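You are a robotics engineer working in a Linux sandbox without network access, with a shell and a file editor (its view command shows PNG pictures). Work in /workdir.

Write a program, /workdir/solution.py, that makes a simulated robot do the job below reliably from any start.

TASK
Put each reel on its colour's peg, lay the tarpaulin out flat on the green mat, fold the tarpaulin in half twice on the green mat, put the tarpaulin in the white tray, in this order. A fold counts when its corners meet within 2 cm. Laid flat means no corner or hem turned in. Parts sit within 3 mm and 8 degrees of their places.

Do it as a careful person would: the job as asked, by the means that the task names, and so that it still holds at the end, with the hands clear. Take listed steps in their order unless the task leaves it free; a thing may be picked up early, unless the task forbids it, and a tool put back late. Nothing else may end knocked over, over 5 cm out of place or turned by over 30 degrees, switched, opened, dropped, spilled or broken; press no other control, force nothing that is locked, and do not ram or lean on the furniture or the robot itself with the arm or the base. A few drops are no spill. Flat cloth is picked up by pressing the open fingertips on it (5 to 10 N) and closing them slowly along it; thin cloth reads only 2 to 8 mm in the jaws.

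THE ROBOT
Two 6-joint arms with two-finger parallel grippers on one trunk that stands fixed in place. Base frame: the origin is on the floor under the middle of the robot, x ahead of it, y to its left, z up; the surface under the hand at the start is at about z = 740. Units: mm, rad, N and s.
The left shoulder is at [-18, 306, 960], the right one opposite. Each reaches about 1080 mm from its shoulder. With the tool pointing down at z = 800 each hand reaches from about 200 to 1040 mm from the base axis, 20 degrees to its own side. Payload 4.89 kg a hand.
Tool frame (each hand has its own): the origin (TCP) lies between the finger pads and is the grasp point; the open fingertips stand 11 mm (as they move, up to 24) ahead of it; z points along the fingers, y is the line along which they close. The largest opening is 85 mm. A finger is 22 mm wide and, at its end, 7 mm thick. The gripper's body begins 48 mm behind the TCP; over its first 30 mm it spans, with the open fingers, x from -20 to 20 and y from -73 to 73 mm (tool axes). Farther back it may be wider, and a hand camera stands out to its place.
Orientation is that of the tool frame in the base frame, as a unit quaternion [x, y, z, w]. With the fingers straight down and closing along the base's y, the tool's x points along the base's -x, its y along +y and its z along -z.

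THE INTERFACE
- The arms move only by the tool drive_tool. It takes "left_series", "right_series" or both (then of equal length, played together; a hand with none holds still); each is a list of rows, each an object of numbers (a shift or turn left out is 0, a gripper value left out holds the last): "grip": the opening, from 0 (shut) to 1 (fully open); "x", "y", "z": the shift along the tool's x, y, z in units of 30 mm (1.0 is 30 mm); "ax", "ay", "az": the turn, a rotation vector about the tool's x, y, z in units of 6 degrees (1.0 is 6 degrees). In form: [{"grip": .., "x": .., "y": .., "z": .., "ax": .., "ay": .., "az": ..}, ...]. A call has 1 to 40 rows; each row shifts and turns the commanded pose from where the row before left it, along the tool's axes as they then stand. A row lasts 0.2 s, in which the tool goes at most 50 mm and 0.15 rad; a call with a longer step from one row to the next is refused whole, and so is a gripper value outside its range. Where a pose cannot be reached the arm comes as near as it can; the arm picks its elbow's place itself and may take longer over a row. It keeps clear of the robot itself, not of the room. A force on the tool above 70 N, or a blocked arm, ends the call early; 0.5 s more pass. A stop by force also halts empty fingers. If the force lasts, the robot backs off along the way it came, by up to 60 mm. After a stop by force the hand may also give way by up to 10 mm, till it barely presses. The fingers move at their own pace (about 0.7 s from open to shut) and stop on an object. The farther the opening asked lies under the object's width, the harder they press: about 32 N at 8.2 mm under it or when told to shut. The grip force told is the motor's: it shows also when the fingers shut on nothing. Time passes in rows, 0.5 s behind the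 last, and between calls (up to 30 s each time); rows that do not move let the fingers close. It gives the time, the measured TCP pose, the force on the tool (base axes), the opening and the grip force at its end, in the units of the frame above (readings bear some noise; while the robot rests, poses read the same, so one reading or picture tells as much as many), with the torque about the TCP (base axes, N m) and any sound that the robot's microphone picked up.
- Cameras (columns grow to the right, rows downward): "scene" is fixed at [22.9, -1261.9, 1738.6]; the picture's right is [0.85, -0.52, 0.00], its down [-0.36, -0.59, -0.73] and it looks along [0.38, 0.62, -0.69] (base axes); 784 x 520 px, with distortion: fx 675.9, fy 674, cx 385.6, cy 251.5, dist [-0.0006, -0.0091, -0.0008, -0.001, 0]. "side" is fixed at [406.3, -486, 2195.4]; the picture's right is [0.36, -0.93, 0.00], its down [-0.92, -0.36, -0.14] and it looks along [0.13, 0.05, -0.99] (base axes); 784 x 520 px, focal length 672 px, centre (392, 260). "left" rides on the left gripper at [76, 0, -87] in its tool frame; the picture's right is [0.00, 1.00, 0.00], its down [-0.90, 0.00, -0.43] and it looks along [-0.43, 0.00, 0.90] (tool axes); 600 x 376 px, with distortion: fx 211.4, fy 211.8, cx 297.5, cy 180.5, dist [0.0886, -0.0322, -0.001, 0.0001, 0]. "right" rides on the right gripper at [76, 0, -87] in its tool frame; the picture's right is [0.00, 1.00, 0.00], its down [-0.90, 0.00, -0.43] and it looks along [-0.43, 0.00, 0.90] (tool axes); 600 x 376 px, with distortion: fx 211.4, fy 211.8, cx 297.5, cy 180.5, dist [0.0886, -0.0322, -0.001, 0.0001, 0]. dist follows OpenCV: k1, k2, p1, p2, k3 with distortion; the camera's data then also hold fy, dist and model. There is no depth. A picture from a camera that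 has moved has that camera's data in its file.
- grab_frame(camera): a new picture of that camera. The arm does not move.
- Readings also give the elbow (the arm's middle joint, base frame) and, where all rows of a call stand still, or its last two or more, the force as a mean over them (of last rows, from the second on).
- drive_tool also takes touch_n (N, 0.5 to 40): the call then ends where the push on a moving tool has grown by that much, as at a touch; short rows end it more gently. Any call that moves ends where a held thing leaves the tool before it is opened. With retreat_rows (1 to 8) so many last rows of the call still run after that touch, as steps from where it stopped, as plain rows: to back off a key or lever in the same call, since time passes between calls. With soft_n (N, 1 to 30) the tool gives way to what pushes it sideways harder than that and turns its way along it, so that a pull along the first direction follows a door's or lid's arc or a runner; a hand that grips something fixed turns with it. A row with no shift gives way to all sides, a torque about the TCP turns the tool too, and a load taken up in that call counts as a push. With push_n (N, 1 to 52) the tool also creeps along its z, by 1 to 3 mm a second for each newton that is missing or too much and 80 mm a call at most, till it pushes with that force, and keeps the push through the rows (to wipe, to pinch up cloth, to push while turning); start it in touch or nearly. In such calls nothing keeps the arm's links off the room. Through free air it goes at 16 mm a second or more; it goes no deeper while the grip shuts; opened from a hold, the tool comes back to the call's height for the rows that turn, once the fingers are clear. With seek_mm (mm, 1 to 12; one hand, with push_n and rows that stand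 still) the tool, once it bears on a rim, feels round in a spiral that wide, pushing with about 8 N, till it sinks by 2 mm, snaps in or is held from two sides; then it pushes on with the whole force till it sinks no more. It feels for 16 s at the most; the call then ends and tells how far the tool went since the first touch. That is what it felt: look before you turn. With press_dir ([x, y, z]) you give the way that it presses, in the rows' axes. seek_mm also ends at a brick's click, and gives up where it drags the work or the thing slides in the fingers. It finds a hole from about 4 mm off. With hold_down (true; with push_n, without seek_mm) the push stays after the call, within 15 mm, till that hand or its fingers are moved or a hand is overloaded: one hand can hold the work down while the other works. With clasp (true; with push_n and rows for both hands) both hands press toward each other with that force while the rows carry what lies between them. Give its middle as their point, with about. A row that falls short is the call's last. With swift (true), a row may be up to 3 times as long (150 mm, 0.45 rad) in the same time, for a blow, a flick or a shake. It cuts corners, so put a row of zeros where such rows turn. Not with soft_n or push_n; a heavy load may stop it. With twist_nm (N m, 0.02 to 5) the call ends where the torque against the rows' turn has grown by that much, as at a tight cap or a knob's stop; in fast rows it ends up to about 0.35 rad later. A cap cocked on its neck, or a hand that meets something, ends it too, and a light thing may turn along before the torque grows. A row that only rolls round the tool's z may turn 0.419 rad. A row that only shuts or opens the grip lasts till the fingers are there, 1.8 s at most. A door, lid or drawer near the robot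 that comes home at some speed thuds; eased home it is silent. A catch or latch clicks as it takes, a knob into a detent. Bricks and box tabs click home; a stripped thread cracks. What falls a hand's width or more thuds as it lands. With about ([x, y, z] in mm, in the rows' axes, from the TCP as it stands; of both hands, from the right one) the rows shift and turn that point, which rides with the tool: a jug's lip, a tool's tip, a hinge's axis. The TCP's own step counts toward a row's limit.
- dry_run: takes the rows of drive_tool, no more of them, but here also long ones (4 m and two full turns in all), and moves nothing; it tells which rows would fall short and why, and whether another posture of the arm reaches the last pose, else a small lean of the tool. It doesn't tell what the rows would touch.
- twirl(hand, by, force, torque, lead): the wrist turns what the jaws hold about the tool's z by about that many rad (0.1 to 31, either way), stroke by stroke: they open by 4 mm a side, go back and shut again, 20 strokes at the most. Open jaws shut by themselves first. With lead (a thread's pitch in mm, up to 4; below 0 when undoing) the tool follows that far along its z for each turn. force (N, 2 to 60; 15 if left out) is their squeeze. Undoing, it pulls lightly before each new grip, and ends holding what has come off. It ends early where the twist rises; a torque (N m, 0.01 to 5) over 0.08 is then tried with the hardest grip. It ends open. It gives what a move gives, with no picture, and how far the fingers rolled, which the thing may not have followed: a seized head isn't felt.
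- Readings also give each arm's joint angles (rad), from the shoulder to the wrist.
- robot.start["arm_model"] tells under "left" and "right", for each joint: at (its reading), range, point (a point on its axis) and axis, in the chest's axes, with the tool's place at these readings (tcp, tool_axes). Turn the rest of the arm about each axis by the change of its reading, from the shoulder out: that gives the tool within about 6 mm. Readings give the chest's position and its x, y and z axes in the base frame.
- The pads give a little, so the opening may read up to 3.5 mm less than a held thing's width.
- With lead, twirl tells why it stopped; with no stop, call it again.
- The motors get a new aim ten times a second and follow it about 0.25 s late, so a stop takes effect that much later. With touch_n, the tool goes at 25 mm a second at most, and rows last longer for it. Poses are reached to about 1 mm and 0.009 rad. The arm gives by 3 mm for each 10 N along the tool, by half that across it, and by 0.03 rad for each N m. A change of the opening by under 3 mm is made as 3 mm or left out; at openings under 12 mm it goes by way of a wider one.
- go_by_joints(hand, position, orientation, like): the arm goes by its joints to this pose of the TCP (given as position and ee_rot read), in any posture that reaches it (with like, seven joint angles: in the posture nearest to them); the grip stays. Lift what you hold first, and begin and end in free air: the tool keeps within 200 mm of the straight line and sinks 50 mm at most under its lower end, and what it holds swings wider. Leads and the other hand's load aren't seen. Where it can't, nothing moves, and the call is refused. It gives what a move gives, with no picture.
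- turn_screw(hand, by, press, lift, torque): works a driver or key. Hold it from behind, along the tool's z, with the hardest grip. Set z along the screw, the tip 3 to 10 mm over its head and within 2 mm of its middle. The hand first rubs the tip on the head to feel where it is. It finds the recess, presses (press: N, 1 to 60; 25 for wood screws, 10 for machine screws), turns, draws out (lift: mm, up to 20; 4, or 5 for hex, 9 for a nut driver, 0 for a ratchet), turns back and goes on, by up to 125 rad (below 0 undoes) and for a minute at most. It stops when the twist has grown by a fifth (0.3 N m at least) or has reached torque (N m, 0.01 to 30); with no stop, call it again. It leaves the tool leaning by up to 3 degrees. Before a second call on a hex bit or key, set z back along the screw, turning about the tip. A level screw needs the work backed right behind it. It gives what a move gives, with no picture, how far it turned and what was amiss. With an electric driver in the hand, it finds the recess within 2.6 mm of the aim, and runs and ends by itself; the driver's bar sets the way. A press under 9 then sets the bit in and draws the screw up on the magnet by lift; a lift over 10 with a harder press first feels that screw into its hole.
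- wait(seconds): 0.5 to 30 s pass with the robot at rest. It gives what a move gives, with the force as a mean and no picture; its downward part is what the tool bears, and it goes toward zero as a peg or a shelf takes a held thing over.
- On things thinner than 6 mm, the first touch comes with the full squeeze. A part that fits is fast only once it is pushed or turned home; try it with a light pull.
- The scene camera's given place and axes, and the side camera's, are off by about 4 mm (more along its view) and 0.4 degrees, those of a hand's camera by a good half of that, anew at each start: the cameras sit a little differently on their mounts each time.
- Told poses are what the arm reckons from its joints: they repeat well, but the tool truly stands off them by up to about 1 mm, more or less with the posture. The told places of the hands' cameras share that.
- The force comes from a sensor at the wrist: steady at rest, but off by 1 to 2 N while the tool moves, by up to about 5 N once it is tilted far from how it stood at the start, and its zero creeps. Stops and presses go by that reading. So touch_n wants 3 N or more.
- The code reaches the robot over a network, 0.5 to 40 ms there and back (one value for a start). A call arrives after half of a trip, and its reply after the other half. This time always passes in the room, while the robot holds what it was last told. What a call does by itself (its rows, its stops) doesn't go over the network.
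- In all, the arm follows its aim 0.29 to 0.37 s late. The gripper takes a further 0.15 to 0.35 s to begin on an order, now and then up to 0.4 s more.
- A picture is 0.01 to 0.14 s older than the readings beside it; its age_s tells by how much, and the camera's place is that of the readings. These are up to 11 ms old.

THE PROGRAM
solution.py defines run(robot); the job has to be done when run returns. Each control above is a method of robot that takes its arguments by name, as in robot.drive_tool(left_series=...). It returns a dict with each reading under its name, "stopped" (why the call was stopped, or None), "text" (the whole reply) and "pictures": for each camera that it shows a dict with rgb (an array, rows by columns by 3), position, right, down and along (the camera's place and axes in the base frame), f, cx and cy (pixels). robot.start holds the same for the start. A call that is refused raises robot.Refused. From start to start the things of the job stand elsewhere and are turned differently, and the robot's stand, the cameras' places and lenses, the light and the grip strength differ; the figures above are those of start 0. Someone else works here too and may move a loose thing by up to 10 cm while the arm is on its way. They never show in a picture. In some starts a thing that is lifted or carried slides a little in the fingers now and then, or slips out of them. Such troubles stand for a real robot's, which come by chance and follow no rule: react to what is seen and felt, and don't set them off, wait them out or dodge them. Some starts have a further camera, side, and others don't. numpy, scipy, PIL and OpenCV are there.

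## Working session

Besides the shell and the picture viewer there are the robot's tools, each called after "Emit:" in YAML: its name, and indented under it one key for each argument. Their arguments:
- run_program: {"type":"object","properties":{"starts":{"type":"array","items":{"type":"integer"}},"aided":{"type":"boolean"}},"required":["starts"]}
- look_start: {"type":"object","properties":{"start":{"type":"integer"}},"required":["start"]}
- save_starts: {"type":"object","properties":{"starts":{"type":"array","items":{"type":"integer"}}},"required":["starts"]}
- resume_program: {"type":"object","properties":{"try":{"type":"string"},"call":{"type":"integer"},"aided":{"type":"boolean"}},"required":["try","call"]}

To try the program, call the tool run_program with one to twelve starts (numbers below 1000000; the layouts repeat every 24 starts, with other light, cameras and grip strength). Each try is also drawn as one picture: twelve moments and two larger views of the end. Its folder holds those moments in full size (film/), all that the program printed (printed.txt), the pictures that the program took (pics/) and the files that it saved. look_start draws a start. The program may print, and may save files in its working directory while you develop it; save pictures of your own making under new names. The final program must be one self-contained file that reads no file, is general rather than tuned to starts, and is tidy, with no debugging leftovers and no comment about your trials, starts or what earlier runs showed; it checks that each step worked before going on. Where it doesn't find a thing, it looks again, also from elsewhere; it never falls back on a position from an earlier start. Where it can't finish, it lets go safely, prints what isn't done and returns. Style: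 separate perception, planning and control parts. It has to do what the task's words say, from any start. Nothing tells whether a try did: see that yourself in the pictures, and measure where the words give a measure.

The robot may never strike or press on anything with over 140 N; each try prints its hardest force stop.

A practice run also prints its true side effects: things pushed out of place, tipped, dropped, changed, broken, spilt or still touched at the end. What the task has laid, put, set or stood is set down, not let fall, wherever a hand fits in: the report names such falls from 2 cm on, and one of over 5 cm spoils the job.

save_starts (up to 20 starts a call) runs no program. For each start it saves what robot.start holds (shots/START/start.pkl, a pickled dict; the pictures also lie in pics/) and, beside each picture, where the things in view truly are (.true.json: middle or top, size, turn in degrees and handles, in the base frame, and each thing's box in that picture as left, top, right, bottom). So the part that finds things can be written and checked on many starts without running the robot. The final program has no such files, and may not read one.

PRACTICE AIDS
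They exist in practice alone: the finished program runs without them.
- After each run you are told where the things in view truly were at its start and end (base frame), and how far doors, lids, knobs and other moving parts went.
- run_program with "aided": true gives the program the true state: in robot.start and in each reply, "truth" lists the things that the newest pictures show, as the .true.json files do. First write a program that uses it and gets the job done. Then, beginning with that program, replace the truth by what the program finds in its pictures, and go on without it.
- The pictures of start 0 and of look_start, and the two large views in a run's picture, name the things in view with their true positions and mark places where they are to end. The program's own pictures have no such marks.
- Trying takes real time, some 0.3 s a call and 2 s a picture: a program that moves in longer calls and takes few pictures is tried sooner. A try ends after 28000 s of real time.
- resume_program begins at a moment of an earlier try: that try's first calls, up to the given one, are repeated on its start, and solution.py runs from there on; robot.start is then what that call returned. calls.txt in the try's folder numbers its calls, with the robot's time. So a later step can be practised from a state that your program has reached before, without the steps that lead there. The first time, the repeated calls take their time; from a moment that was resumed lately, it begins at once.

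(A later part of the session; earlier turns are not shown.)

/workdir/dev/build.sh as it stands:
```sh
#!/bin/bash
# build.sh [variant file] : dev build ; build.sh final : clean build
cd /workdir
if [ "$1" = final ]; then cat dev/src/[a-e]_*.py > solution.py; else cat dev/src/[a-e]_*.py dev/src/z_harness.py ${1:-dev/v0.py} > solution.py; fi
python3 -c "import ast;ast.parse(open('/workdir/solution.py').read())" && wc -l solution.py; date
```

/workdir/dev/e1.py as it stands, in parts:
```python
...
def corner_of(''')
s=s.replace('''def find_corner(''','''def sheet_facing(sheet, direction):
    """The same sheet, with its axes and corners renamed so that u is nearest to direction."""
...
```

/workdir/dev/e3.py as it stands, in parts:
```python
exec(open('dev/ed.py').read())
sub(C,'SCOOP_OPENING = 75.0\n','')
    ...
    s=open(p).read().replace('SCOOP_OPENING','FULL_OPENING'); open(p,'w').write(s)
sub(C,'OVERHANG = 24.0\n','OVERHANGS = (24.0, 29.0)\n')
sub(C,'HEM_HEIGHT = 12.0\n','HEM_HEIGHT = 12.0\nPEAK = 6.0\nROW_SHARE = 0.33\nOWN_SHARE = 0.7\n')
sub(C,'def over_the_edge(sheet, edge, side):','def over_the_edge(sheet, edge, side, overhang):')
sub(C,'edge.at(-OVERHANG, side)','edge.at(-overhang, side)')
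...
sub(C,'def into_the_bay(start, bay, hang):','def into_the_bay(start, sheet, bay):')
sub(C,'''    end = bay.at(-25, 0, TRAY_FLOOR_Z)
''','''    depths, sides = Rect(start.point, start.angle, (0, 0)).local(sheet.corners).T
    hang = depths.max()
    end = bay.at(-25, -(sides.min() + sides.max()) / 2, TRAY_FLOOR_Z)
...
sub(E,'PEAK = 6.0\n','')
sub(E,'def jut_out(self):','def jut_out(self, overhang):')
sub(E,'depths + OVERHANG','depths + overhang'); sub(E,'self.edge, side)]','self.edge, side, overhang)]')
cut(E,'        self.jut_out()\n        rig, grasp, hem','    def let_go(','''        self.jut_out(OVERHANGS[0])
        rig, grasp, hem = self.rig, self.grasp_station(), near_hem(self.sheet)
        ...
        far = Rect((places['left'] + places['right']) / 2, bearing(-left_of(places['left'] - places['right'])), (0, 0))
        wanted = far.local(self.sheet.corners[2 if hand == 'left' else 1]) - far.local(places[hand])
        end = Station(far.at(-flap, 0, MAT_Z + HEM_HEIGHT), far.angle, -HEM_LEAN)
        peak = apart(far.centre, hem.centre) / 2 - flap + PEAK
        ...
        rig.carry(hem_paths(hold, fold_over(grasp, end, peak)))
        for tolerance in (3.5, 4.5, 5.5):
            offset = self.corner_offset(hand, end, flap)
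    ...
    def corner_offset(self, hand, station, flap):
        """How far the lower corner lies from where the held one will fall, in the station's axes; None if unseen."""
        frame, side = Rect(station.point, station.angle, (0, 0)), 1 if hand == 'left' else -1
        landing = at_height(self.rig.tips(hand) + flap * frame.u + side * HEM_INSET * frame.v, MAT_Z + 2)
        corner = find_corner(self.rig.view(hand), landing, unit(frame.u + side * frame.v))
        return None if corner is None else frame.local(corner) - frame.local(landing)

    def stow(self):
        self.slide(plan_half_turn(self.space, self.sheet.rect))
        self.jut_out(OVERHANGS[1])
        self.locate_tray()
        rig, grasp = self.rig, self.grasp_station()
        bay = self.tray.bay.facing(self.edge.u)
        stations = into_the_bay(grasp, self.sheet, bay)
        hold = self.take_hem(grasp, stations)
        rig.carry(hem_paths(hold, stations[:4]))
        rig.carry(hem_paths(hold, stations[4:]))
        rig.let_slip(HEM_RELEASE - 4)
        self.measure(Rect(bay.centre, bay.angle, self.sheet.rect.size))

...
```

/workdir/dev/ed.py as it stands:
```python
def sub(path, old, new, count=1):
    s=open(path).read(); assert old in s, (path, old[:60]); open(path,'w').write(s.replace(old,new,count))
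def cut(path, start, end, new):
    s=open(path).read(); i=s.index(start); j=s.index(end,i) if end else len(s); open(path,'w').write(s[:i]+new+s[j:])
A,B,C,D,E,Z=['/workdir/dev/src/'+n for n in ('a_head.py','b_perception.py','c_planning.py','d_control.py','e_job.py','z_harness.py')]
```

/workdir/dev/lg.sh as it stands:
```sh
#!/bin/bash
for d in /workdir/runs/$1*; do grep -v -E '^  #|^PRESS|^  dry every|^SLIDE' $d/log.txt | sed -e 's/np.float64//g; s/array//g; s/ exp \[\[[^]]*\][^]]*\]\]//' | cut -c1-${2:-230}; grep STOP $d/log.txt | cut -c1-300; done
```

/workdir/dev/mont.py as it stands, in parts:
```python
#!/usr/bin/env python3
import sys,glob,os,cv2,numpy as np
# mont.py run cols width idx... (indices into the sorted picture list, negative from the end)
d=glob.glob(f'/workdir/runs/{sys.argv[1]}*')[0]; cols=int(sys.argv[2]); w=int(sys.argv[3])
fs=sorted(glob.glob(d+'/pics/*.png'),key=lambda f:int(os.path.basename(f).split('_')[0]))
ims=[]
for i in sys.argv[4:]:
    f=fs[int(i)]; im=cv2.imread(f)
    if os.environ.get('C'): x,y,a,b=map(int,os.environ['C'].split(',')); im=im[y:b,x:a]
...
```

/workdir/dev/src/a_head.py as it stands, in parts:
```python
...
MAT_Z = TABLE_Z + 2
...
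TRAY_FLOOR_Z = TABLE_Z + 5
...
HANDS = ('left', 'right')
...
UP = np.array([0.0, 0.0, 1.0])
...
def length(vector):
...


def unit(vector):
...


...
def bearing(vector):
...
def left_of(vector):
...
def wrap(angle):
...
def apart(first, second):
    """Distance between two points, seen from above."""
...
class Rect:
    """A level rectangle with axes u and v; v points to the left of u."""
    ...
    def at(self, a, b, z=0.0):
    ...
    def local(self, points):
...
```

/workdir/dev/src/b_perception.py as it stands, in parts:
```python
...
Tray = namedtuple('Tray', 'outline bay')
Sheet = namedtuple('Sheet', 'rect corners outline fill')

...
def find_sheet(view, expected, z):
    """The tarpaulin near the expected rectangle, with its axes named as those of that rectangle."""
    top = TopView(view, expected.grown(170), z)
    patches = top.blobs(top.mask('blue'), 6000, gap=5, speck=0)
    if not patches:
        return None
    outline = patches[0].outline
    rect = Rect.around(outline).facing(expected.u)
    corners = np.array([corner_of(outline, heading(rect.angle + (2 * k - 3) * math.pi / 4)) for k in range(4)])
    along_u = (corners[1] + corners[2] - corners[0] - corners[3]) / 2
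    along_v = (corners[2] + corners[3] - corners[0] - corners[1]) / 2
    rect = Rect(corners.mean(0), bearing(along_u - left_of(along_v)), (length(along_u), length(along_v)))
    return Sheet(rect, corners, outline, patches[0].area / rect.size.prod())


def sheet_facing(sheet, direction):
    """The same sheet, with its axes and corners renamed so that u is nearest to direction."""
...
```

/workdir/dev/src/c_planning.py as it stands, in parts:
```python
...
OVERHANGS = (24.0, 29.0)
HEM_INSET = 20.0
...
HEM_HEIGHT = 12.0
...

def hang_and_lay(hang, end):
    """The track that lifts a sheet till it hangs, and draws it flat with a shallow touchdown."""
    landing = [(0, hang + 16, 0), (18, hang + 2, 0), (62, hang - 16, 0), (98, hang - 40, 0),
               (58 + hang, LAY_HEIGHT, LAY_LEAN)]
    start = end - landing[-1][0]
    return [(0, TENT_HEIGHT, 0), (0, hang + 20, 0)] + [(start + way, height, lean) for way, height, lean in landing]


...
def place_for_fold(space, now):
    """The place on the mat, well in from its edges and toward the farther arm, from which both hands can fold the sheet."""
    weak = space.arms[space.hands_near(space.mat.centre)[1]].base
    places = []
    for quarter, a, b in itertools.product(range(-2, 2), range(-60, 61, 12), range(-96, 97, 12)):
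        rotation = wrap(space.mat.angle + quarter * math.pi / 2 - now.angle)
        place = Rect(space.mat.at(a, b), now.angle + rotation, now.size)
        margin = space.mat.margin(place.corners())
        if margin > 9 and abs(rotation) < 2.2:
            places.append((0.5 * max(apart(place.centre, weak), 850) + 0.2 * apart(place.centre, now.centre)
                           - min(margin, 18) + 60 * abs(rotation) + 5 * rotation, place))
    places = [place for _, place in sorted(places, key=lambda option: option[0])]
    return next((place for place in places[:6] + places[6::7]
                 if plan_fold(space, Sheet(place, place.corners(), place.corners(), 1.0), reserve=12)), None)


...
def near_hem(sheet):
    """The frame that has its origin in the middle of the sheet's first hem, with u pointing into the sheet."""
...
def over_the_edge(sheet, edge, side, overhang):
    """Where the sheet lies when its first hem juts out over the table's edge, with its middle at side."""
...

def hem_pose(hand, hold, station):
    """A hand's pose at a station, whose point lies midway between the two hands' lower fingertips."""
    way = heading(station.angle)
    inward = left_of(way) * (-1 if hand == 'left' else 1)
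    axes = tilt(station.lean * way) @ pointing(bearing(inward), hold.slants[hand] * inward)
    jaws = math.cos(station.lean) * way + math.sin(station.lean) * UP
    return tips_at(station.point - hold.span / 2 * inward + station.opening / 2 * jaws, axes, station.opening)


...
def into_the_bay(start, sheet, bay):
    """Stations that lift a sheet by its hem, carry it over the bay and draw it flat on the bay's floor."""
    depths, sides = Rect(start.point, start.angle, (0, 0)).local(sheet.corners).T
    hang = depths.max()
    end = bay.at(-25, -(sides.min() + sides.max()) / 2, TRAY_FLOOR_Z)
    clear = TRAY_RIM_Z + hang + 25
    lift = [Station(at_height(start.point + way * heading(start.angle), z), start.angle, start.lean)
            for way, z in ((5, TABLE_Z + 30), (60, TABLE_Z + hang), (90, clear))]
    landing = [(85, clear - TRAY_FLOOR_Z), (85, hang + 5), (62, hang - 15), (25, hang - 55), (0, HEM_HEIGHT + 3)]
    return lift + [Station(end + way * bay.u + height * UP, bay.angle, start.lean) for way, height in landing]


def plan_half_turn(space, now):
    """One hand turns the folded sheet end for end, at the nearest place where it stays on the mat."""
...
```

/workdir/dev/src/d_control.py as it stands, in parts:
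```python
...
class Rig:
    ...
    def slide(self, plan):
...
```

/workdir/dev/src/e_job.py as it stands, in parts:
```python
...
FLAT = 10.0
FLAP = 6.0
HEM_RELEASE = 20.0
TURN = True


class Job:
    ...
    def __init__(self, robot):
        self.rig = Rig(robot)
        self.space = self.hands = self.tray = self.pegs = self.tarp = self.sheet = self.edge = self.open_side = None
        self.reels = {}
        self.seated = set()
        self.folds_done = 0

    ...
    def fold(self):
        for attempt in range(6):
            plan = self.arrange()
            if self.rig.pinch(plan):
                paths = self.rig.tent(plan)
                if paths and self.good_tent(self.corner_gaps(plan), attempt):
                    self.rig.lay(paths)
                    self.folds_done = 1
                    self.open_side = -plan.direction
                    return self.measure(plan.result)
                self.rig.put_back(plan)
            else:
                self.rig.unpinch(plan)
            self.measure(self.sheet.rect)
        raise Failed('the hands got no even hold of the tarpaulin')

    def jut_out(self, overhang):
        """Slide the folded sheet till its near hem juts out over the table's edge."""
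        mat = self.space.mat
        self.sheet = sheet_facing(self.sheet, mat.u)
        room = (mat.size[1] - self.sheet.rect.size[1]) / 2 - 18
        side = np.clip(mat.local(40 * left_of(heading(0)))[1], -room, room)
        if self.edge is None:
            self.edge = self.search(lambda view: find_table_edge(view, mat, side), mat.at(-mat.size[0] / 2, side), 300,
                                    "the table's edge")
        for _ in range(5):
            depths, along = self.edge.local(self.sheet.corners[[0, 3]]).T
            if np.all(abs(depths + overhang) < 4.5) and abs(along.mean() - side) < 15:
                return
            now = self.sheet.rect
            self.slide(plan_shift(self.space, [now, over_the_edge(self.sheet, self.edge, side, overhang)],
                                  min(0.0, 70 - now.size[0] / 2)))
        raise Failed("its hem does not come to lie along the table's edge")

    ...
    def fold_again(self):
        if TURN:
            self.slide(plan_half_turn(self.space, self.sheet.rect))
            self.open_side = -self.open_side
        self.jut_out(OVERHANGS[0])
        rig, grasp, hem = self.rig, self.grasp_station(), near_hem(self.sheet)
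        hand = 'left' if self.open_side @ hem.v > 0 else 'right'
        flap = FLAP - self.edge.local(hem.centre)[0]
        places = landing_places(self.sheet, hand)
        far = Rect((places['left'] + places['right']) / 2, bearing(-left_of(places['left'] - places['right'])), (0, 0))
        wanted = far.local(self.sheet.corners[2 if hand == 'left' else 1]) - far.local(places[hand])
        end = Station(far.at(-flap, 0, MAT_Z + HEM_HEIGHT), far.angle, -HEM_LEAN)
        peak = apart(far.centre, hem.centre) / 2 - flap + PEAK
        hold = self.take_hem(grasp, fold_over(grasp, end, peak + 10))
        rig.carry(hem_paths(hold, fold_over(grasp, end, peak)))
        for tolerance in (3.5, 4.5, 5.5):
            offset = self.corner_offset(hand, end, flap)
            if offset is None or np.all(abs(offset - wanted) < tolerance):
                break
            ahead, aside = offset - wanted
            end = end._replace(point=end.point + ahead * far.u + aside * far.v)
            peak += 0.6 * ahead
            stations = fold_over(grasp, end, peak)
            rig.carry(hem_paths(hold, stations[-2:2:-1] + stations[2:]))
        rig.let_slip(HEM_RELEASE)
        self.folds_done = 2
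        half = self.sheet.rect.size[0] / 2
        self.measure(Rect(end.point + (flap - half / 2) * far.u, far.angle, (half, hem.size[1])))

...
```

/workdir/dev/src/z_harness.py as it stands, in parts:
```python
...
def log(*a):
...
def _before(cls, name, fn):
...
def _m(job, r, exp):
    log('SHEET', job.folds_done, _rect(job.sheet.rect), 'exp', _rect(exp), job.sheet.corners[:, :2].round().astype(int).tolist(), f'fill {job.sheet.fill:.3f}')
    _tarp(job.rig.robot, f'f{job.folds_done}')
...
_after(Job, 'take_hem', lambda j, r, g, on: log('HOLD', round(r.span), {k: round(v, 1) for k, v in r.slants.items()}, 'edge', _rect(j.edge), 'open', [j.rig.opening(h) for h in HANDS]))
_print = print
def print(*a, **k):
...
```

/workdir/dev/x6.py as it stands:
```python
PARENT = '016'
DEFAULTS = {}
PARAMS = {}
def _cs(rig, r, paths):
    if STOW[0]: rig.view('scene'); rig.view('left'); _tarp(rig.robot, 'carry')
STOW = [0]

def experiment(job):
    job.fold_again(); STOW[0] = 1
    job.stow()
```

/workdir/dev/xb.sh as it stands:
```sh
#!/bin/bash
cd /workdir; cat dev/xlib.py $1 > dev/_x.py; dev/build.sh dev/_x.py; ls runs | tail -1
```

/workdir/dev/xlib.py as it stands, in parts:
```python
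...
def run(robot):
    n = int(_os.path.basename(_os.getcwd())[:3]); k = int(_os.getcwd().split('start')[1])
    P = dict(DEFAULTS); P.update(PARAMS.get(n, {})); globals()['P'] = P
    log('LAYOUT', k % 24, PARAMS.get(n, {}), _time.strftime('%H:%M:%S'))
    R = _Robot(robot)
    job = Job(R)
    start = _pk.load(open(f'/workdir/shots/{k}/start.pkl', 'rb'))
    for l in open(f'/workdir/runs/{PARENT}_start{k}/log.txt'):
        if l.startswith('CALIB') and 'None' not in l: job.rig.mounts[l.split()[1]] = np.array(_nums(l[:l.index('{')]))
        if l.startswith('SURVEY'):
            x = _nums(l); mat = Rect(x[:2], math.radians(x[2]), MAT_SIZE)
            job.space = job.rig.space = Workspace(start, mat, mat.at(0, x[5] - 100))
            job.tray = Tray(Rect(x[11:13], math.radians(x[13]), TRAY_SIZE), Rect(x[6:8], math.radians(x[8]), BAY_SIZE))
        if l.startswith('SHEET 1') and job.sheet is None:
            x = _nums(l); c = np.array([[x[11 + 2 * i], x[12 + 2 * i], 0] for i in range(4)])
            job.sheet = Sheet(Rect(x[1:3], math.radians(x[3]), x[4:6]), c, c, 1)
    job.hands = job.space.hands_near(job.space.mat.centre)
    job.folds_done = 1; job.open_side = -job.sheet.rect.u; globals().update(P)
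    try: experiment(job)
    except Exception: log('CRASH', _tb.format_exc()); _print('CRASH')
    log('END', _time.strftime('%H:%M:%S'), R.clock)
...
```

```bash
cd /workdir; dev/lg.sh 025; dev/mont.py 025 3 500 -5 -3 -1
```

```text
LAYOUT 4 {} 19:32:12
SHEET 1 [[707.5 247.1] 83.4 [180.5 274.5]] [[833, 144], [856, 324], [586, 348], [556, 171]] fill 0.980
TARP f1 [[556, 171, 743], [566, 173, 745], [833, 145, 745], [826, 149, 743]] top 758.0 open 0.53 {'01': [-10, -2, -2], '23': [7, -4, 2]} MAX 10.4
SHEET 1 [[616.  203.3] 3.2 [272.8 177.6]] [[481, 106], [755, 123], [749, 305], [480, 279]] fill 0.995
TARP f1 [[480, 103, 735], [488, 106, 740], [756, 124, 745], [748, 127, 743]] top 758.0 open 0.52 {'01': [-8, -3, -5], '23': [8, -3, 2]} MAX 9.9
WANT {'left': [([ 1.6, 10. ]), ([-12.4,   0.3])], 'right': [([11.7, 10.6]), ([-2.2,  0.9])]}
HOLD 133 {'left': (-0.0), 'right': (0.4)} edge [[499.8 289.1] 0.3 [0. 0.]] open [2.6, 2.6]
OFFS right [-1.9  7.1] other [17.1  5.5] flap 26.2
OFFS right [-3.9  1.7] other [21.6 -0.2] flap 26.2
SHEET 2 [[687.6 206.3] 1.7 [136.7 182.5]] [[624, 108], [755, 122], [757, 296], [615, 299]] fill 1.004
TARP f2 [[755, 125, 748], [752, 130, 747], [757, 122, 745], [748, 125, 743]] top 761.0 open 0.27 {'01': [3, -5, 1], '02': [-2, 3, 3], '03': [7, 0, 5], '12': [-5, 8, 2], '13': [4, 5, 4], '23': [9, -3, 2]} MAX 9.7
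SHEET 2 [[687.4 203.5] 179.1 [138.3 177.8]] [[754, 293], [623, 291], [614, 119], [759, 110]] fill 1.041
TARP f2 [[623, 289, 748], [627, 284, 747], [623, 293, 745], [632, 291, 743]] top 761.0 open 0.27 {'01': [-4, 5, 1], '02': [0, -4, 3], '03': [-9, -2, 5], '12': [4, -9, 2], '13': [-5, -7, 4], '23': [-9, 2, 2]} MAX 10.5
SHEET 2 [[548.3 190.6] 4.2 [127.8 177. ]] [[493, 102], [619, 103], [605, 285], [476, 273]] fill 1.090
TARP f2 [[475, 276, 737], [478, 270, 736], [474, 279, 734], [484, 277, 734]] top 760.0 open 0.27 {'01': [-3, 6, 1], '02': [1, -3, 3], '03': [-9, -1, 3], '12': [4, -9, 2], '13': [-6, -7, 2], '23': [-10, 2, 0]} MAX 10.2
SHEET 2 [[538.8 187.6] -0.4 [120.1 177. ]] [[480, 104], [598, 94], [599, 278], [478, 274]] fill 1.045
TARP f2 [[476, 280, 727], [478, 274, 727], [476, 283, 723], [484, 280, 727]] top 760.0 open 0.24 {'01': [-2, 6, 0], '02': [0, -3, 4], '03': [-8, 0, 0], '12': [2, -9, 4], '13': [-6, -6, 0], '23': [-8, 3, -4]} MAX 10.0
SHEET 2 [[535.4 190.9] -2.0 [111.7 175.5]] [[477, 111], [590, 95], [592, 280], [482, 277]] fill 1.058
TARP f2 [[477, 283, 718], [479, 277, 718], [478, 286, 713], [486, 282, 718]] top 760.0 open 0.22 {'01': [-2, 6, 0], '02': [-1, -3, 5], '03': [-9, 1, 0], '12': [1, -9, 5], '13': [-7, -5, 0], '23': [-8, 4, -5]} MAX 10.3
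SHEET 2 [[533.1 191.4] -0.7 [ 98.2 177.2]] [[481, 108], [586, 98], [579, 282], [487, 278]] fill 1.044
TARP f2 [[480, 278, 701], [482, 272, 701], [482, 280, 696], [488, 278, 704]] top 760.0 open 0.21 {'01': [-2, 6, 0], '02': [-2, -2, 5], '03': [-8, 0, -3], '12': [0, -8, 5], '13': [-6, -6, -3], '23': [-6, 2, -8]} MAX 10.2
CRASH Traceback (most recent call last):
  File "solution.py", line 1782, in run
    try: experiment(job)
         ~~~~~~~~~~^^^^^
  File "solution.py", line 1799, in experiment
    job.stow()
    ~~~~~~~~^^
  File "solution.py", line 1628, in stow
    self.jut_out(OVERHANGS[1])
    ~~~~~~~~~~~~^^^^^^^^^^^^^^
  File "solution.py", line 1698, in new
    r = old(self, *a, **k); fn(self, r, *a, **k); return r
  File "solution.py", line 1569, in jut_out
    self.slide(plan_shift(self.space, [now, over_the_edge(self.sheet, self.edge, side, overhang)],
    ~~~~~~~~~~^^^^^^^^^^^^^^^^^^^^^^^^^^^^^^^^^^^^^^^^^^^^^^^^^^^^^^^^^^^^^^^^^^^^^^^^^^^^^^^^^^^^
                          min(0.0, 70 - now.size[0] / 2)))
                          ^^^^^^^^^^^^^^^^^^^^^^^^^^^^^^^^
  File "solution.py", line 1491, in slide
    self.measure(plan.result)
    ~~~~~~~~~~~~^^^^^^^^^^^^^
  File "solution.py", line 1698, in new
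    r = old(self, *a, **k); fn(self, r, *a, **k); return r
  File "solution.py", line 1485, in measure
    self.sheet = self.search(whole_sheet, expected.centre, 1.15 * depth + 85, 'the tarpaulin')
                 ~~~~~~~~~~~^^^^^^^^^^^^^^^^^^^^^^^^^^^^^^^^^^^^^^^^^^^^^^^^^^^^^^^^^^^^^^^^^^
  File "solution.py", line 1314, in search
    raise Failed(f'{what} was not found')
<run_path>.Failed: the tarpaulin was not found

END 19:38:57 336.0
```

View /workdir/dev/o.jpg

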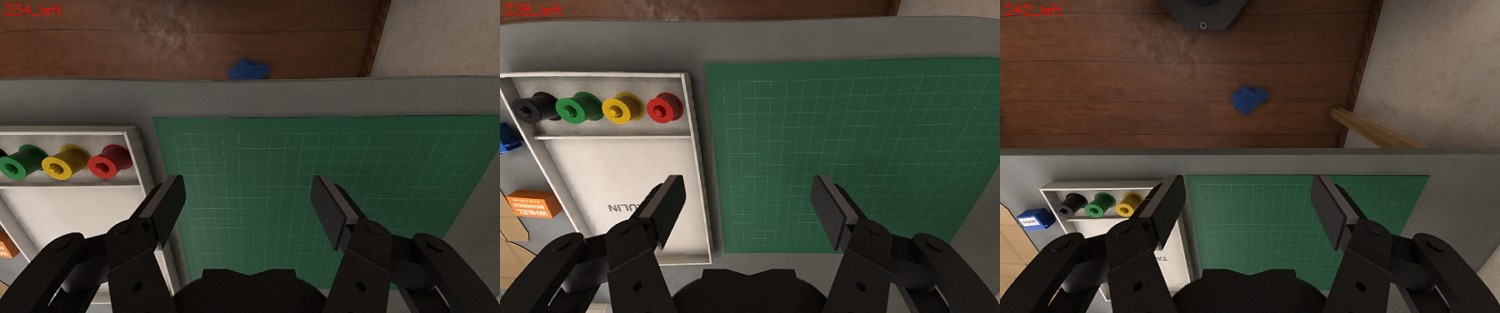

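```bash
cd /workdir; C=150,20,450,220 dev/mont.py 025 3 480 -11 -10 -9 -8 -7 -6
```

```text
(no output)
```

View /workdir/dev/o.jpg

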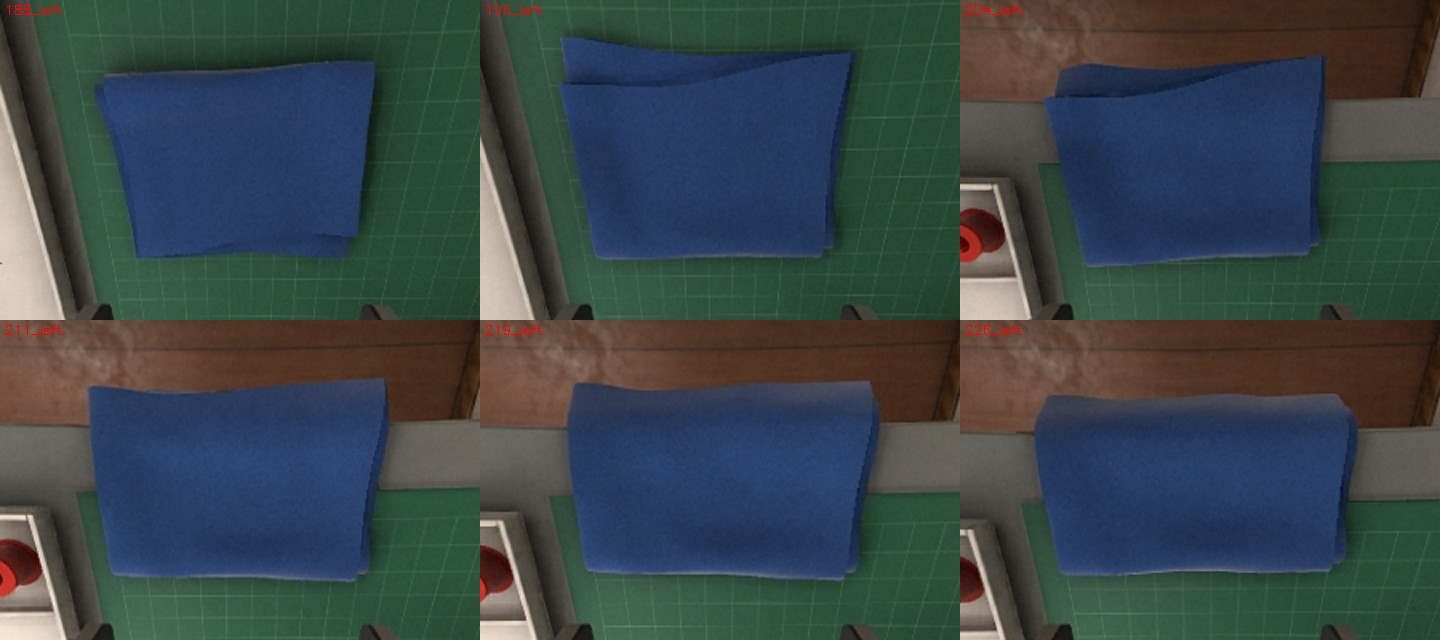

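```bash
cd /workdir; cat > dev/e4.py <<'EOF'
exec(open('dev/ed.py').read())
cut(B,"    along_u = (corners[1] + corners[2]","def sheet_facing(",'''    return sheet_with(corners, outline)


def sheet_with(corners, outline):
    along_u = (corners[1] + corners[2] - corners[0] - corners[3]) / 2
    along_v = (corners[2] + corners[3] - corners[0] - corners[1]) / 2
    rect = Rect(corners.mean(0), bearing(along_u - left_of(along_v)), (length(along_u), length(along_v)))
    return Sheet(rect, corners, outline)


def straightened(sheet, flat):
    """The sheet as it would lie if its near hem did not droop, with the sides as long as those of flat."""
    corners = sheet.corners.copy()
    for near, far in ((0, 1), (3, 2)):
        corners[near] = corners[far] + unit(corners[near] - corners[far]) * apart(flat.corners[near], flat.corners[far])
    return sheet_with(corners, sheet.outline)


''')
sub(B,"'rect corners outline fill'","'rect corners outline'")
sub(C,"place.corners(), 1.0)","place.corners())")
sub(Z,", f'fill {job.sheet.fill:.3f}'","")
sub('dev/xlib.py',"c, c, 1)","c, c)")
sub(C,'OVERHANGS = (24.0, 29.0)\n','OVERHANG = 25.0\n')
cut(C,'def over_the_edge(','def hem_pose(','''def over_the_edge(sheet, edge, side, overhangs):
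    """Where the sheet lies when its near corners, right and left, jut out so far over the table's edge at side."""
    hem = near_hem(sheet)
    angle = edge.angle + (overhangs[1] - overhangs[0]) / hem.size[1]
    placed = Rect(edge.at(-np.mean(overhangs), side), angle, hem.size)
    return Rect(placed.at(*hem.local(sheet.rect.centre)), sheet.rect.angle + wrap(angle - hem.angle), sheet.rect.size)


''')
sub(C,'''    depths, sides = Rect(start.point, start.angle, (0, 0)).local(sheet.corners).T
''','''    askew = wrap(bearing(sheet.rect.centre - near_hem(sheet).centre) - start.angle)
    depths, sides = Rect(start.point, start.angle + askew, (0, 0)).local(sheet.corners).T
''')
sub(C,"height * UP, bay.angle, start.lean) for way, height in landing]","height * UP, bay.angle - askew, start.lean) for way, height in landing]")
sub(E,'def jut_out(self, overhang):','def jut_out(self, overhangs):')
sub(E,"        self.sheet = sheet_facing(self.sheet, mat.u)\n","        self.sheet = flat = sheet_facing(self.sheet, mat.u)\n")
sub(E,'depths + overhang)','depths + overhangs)'); sub(E,'side, overhang)]','side, overhangs)]')
sub(E,"                                  min(0.0, 70 - now.size[0] / 2)))\n","                                  min(0.0, 70 - now.size[0] / 2)))\n            self.sheet = straightened(self.sheet, flat)\n")
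sub(E,'self.jut_out(OVERHANGS[0])','self.jut_out([OVERHANG] * 2)')
sub(E,"""        self.slide(plan_half_turn(self.space, self.sheet.rect))
        self.jut_out(OVERHANGS[1])""","""        self.slide(plan_half_turn(self.space, self.sheet.rect))
        self.open_side = -self.open_side
        self.jut_out([OVERHANG + 7, OVERHANG] if self.open_side @ self.edge.v > 0 else [OVERHANG, OVERHANG + 7])""")
sub(E,"        wanted = far.local(self.sheet.corners[2 if hand == 'left' else 1]) - far.local(places[hand])\n",
"        offsets = dict(zip(HANDS, far.local(self.sheet.corners[[2, 1]]) - far.local(np.array(list(places.values())))))\n        wanted = np.array([offsets[hand][0], np.mean([offset[1] for offset in offsets.values()])])\n")
sub(E,"side * HEM_INSET * frame.v, MAT_Z + 2)","side * (HEM_INSET - 3) * frame.v, MAT_Z + 2)")
sub(E,"FLAP = 6.0","FLAP = 0.0")
sub(C,"PEAK = 6.0","PEAK = 2.0")
EOF
python3 dev/e4.py; dev/xb.sh dev/x6.py
```

```text
1816 solution.py
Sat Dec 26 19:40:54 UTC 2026
025_start4
```

Emit:
resume_program:
  try: "016_start4"
  call: 121
  aided: true

```text
start 4: the program ran to its end; ended at 325 s after 59 calls; force stops 0; side effects: none; picture: runs/026_start4/film.png
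truly, at the start (base frame, mm): red strap reel middle [800.0, 205.0, 755.0], turned 14.0 degrees; yellow strap reel middle [726.0, 212.0, 755.0], turned -153.0 degrees; green strap reel middle [841.0, 105.0, 755.0], turned 78.0 degrees; black strap reel middle [631.0, 281.0, 755.0], turned 128.0 degrees; tarpaulin middle [714.0, 602.0, 741.0], its own corners [[901.0, 741.0, 738.0], [541.0, 741.0, 739.0], [532.0, 471.0, 744.0], [893.0, 472.0, 743.0]], 100% lying open; green mat top [710.0, 290.0, 742.0], turned -90.0 degrees; white tray top [753.0, -45.0, 745.0], turned -90.0 degrees; white tray middle [715.0, -45.0, 758.0], turned -90.0 degrees; spare servo middle [632.0, -205.0, 750.0], turned -82.0 degrees; bearing packet middle [740.0, -205.0, 749.0], turned -96.0 degrees; spares box left front ear middle [625.0, -287.0, 741.0], turned to -0.0 degrees (shut 90.0, open 0.0); spares box left side middle [714.0, -287.0, 741.0], turned to -0.0 degrees (shut 90.0, open 0.0); spares box left back ear middle [802.0, -287.0, 741.0], turned to 0.0 degrees (shut 90.0, open 0.0); spares box front wall middle [625.0, -400.0, 741.0], turned to -0.0 degrees (shut 90.0, open 0.0); spares box wall top middle [595.0, -400.0, 741.0], turned to -0.0 degrees (shut 90.0, open 0.0); spares box inner wall middle [566.0, -400.0, 741.0], turned to -0.0 degrees (shut 90.0, open 0.0)
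truly, at the end (base frame, mm): red strap reel middle [590.0, 29.0, 758.0], turned 15.0 degrees; yellow strap reel middle [590.0, -20.0, 758.0], turned 162.0 degrees; green strap reel middle [590.0, -69.0, 758.0], turned 74.0 degrees; black strap reel middle [590.0, -118.0, 758.0], turned 126.0 degrees; tarpaulin middle [757.0, -41.0, 753.0], its own corners [[701.0, 47.0, 750.0], [700.0, 40.0, 748.0], [697.0, 42.0, 746.0], [709.0, 39.0, 746.0]], 24% lying open; green mat top [710.0, 290.0, 742.0], turned -90.0 degrees; white tray top [753.0, -45.0, 745.0], turned -90.0 degrees; white tray middle [715.0, -45.0, 758.0], turned -90.0 degrees; bearing packet middle [740.0, -205.0, 749.0], turned -96.0 degrees; spare servo middle [632.0, -205.0, 750.0], turned -82.0 degrees; spares box left back ear middle [802.0, -287.0, 741.0], turned to 0.0 degrees (shut 90.0, open 0.0); spares box left side middle [714.0, -287.0, 741.0], turned to -0.0 degrees (shut 90.0, open 0.0); spares box left lid wing middle [892.0, -297.0, 741.0], turned to 0.0 degrees (shut 90.0, open 0.0); spares box left front ear middle [625.0, -287.0, 741.0], turned to -0.0 degrees (shut 90.0, open 0.0); spares box inner wall middle [566.0, -400.0, 741.0], turned to -0.0 degrees (shut 90.0, open 0.0); spares box wall top middle [595.0, -400.0, 741.0], turned to -0.0 degrees (shut 90.0, open 0.0)
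truly, parts that move: spares box left front ear turns from 90 (shut) to 0 (open) degrees: -0 at the start, -0 to -0 on the way, -0 at the end; spares box left side turns from 90 (shut) to 0 (open) degrees: -0 at the start, -0 to -0 on the way, -0 at the end; spares box left back ear turns from 90 (shut) to 0 (open) degrees: 0 at the start, 0 to 0 on the way, 0 at the end; spares box front wall turns from 90 (shut) to 0 (open) degrees: -0 at the start, -0 to -0 on the way, -0 at the end; spares box wall top turns from 90 (shut) to 0 (open) degrees: -0 at the start, -0 to -0 on the way, -0 at the end; spares box inner wall turns from 90 (shut) to 0 (open) degrees: -0 at the start, -0 to -0 on the way, -0 at the end; spares box left lid wing turns from 90 (shut) to 0 (open) degrees: 0 at the start, 0 to 0 on the way, 0 at the end; spares box back wall turns from 90 (shut) to 0 (open) degrees: -0 at the start, -0 to -0 on the way, -0 at the end
```

```bash
cd /workdir; dev/lg.sh 026; C=150,0,450,220 dev/mont.py 026 4 380 -6 -4 -3 -1
```

```text
LAYOUT 4 {} 19:41:12
SHEET 1 [[709.  247.3] 82.2 [181.1 274.6]] [[832, 142], [859, 322], [589, 351], [556, 174]]
TARP f1 [[555, 175, 743], [566, 176, 745], [832, 143, 745], [825, 147, 743]] top 758.0 open 0.53 {'01': [-11, -1, -2], '23': [7, -4, 2]} MAX 11.2
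SHEET 1 [[615.3 204. ] 3.0 [269.9 176.1]] [[481, 109], [753, 123], [747, 305], [480, 279]]
TARP f1 [[479, 104, 728], [486, 108, 736], [752, 124, 745], [744, 126, 743]] top 758.0 open 0.52 {'01': [-7, -4, -8], '23': [8, -2, 2]} MAX 11.4
WANT {'left': [([ 1.6, 11.3]), ([-12.5,  -0.5])], 'right': [([11.9, 11.8]), ([-2.2,  0.1])]}
HOLD 131 {'left': (-0.0), 'right': (0.4)} edge [[499.1 289.1] 0.3 [0. 0.]] open [2.3, 2.6]
OFFS right [-1.3  2.6] other [18.9  8.4] flap 23.5
SHEET 2 [[689.8 200. ] 5.5 [134.6 186.4]] [[632, 97], [763, 117], [751, 299], [615, 287]]
TARP f2 [[762, 119, 749], [760, 124, 747], [763, 120, 746], [753, 122, 743]] top 762.0 open 0.27 {'01': [2, -5, 2], '02': [-1, -1, 3], '03': [9, -3, 6], '12': [-3, 4, 1], '13': [7, 2, 4], '23': [10, -2, 3]} MAX 11.2
SHEET 2 [[690.7 196.9] -178.1 [137.1 180.9]] [[754, 290], [622, 285], [622, 105], [765, 108]]
TARP f2 [[623, 285, 749], [625, 280, 747], [623, 284, 746], [632, 282, 743]] top 762.0 open 0.27 {'01': [-2, 5, 2], '02': [0, 1, 3], '03': [-9, 3, 6], '12': [2, -4, 1], '13': [-7, -2, 4], '23': [-9, 2, 3]} MAX 11.2
SHEET 2 [[545.1 191. ] 2.0 [126.8 178.5]] [[487, 102], [611, 102], [606, 283], [477, 277]]
TARP f2 [[476, 282, 737], [478, 277, 736], [476, 281, 734], [486, 279, 734]] top 762.0 open 0.26 {'01': [-2, 5, 1], '02': [0, 1, 3], '03': [-10, 3, 3], '12': [2, -4, 2], '13': [-8, -2, 2], '23': [-10, 2, 0]} MAX 10.9
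HOLD 135 {'left': (-0.0), 'right': (-0.0)} edge [[499.1 289.1] 0.3 [0. 0.]] open [4.3, 4.0]
SHEET 2 [[759.  -42.4] -1.2 [124.8 184. ]] [[696, -130], [817, -138], [826, 52], [697, 47]]
TARP f2 [[701, 47, 750], [700, 40, 748], [697, 42, 746], [709, 39, 746]] top 770.0 open 0.24 {'01': [1, 7, 2], '02': [4, 5, 4], '03': [-8, 8, 4], '12': [3, -2, 2], '13': [-9, 1, 2], '23': [-12, 3, 0]} MAX 12.4
END 19:47:43 324.9
```

View /workdir/dev/o.jpg

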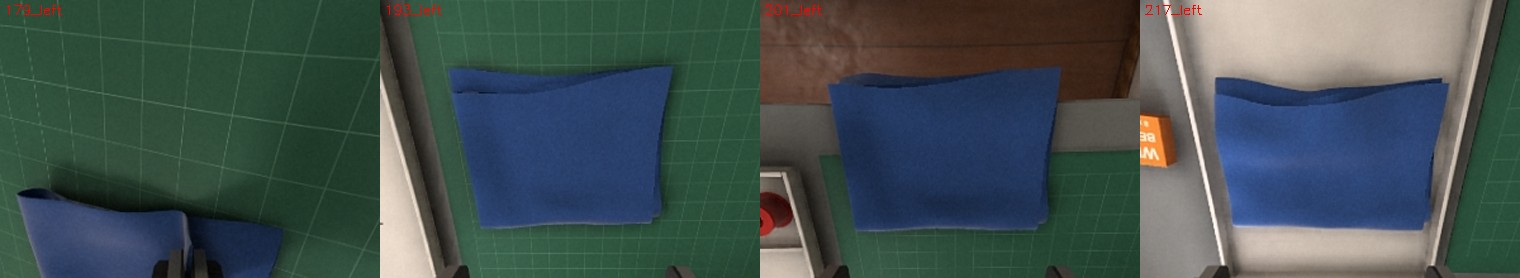

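```bash
cd /workdir; cat > dev/e5.py <<'EOF'
exec(open('dev/ed.py').read())
sub(C,'ROW_SHARE = 0.33','ROW_SHARE = 0.42')
sub(C,"landing = [(85, clear - TRAY_FLOOR_Z), (85, hang + 5), (62, hang - 15), (25, hang - 55), (0, HEM_HEIGHT + 3)]",
      "landing = [(100, clear - TRAY_FLOOR_Z), (100, hang + 5), (72, hang - 12), (30, hang - 50), (0, HEM_HEIGHT + 3)]")
sub(C,"end = bay.at(-25,","end = bay.at(-30,")
sub(C,"def hang_and_lay(",'''def lower_layer_shift(sheet, direction):
    """Which way the lower half of a skewed sheet will stick out, once it is folded and laid down along direction."""
    corners = sheet.corners
    across = corners[3] - corners[0] + corners[2] - corners[1]
    crease = unit(corners[1] - corners[0] + corners[2] - corners[3])
    return crease * (across @ crease) * math.copysign(0.5, across @ direction)


def hang_and_lay(''')
sub(E,"\nTURN = True","")
sub(E,"self.edge = self.open_side = None","self.edge = None\n        self.open_side = self.lower_shift = None")
sub(E,"                    self.open_side = -plan.direction\n","                    self.open_side, self.lower_shift = -plan.direction, lower_layer_shift(self.sheet, plan.direction)\n")
sub(E,"        if TURN:\n            self.slide(plan_half_turn(self.space, self.sheet.rect))\n            self.open_side = -self.open_side\n","        if self.lower_shift @ self.space.mat.u > 2:\n            self.half_turn()\n")
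sub(E,"        self.slide(plan_half_turn(self.space, self.sheet.rect))\n        self.open_side = -self.open_side\n","        self.half_turn()\n")
sub(E,"    def jut_out(","""    def half_turn(self):
        self.slide(plan_half_turn(self.space, self.sheet.rect))
        self.open_side = -self.open_side

    def jut_out(""")
sub(E,"for tolerance in (3.5, 4.5, 5.5):","for tolerance in (3.0, 4.0, 5.0):")
sub(Z,"_print = print","_before(Job, 'fold_again', lambda j: log('SHIFT', j.lower_shift, j.open_side))\n_print = print")
sub('dev/xlib.py',"job.open_side = -job.sheet.rect.u;","job.open_side = -job.sheet.rect.u; job.lower_shift = 10 * job.space.mat.u;")
EOF
python3 dev/e5.py; cat dev/v0.py; dev/build.sh
```

```text
def variant(k): return {}
1788 solution.py
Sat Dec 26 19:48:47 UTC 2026
```

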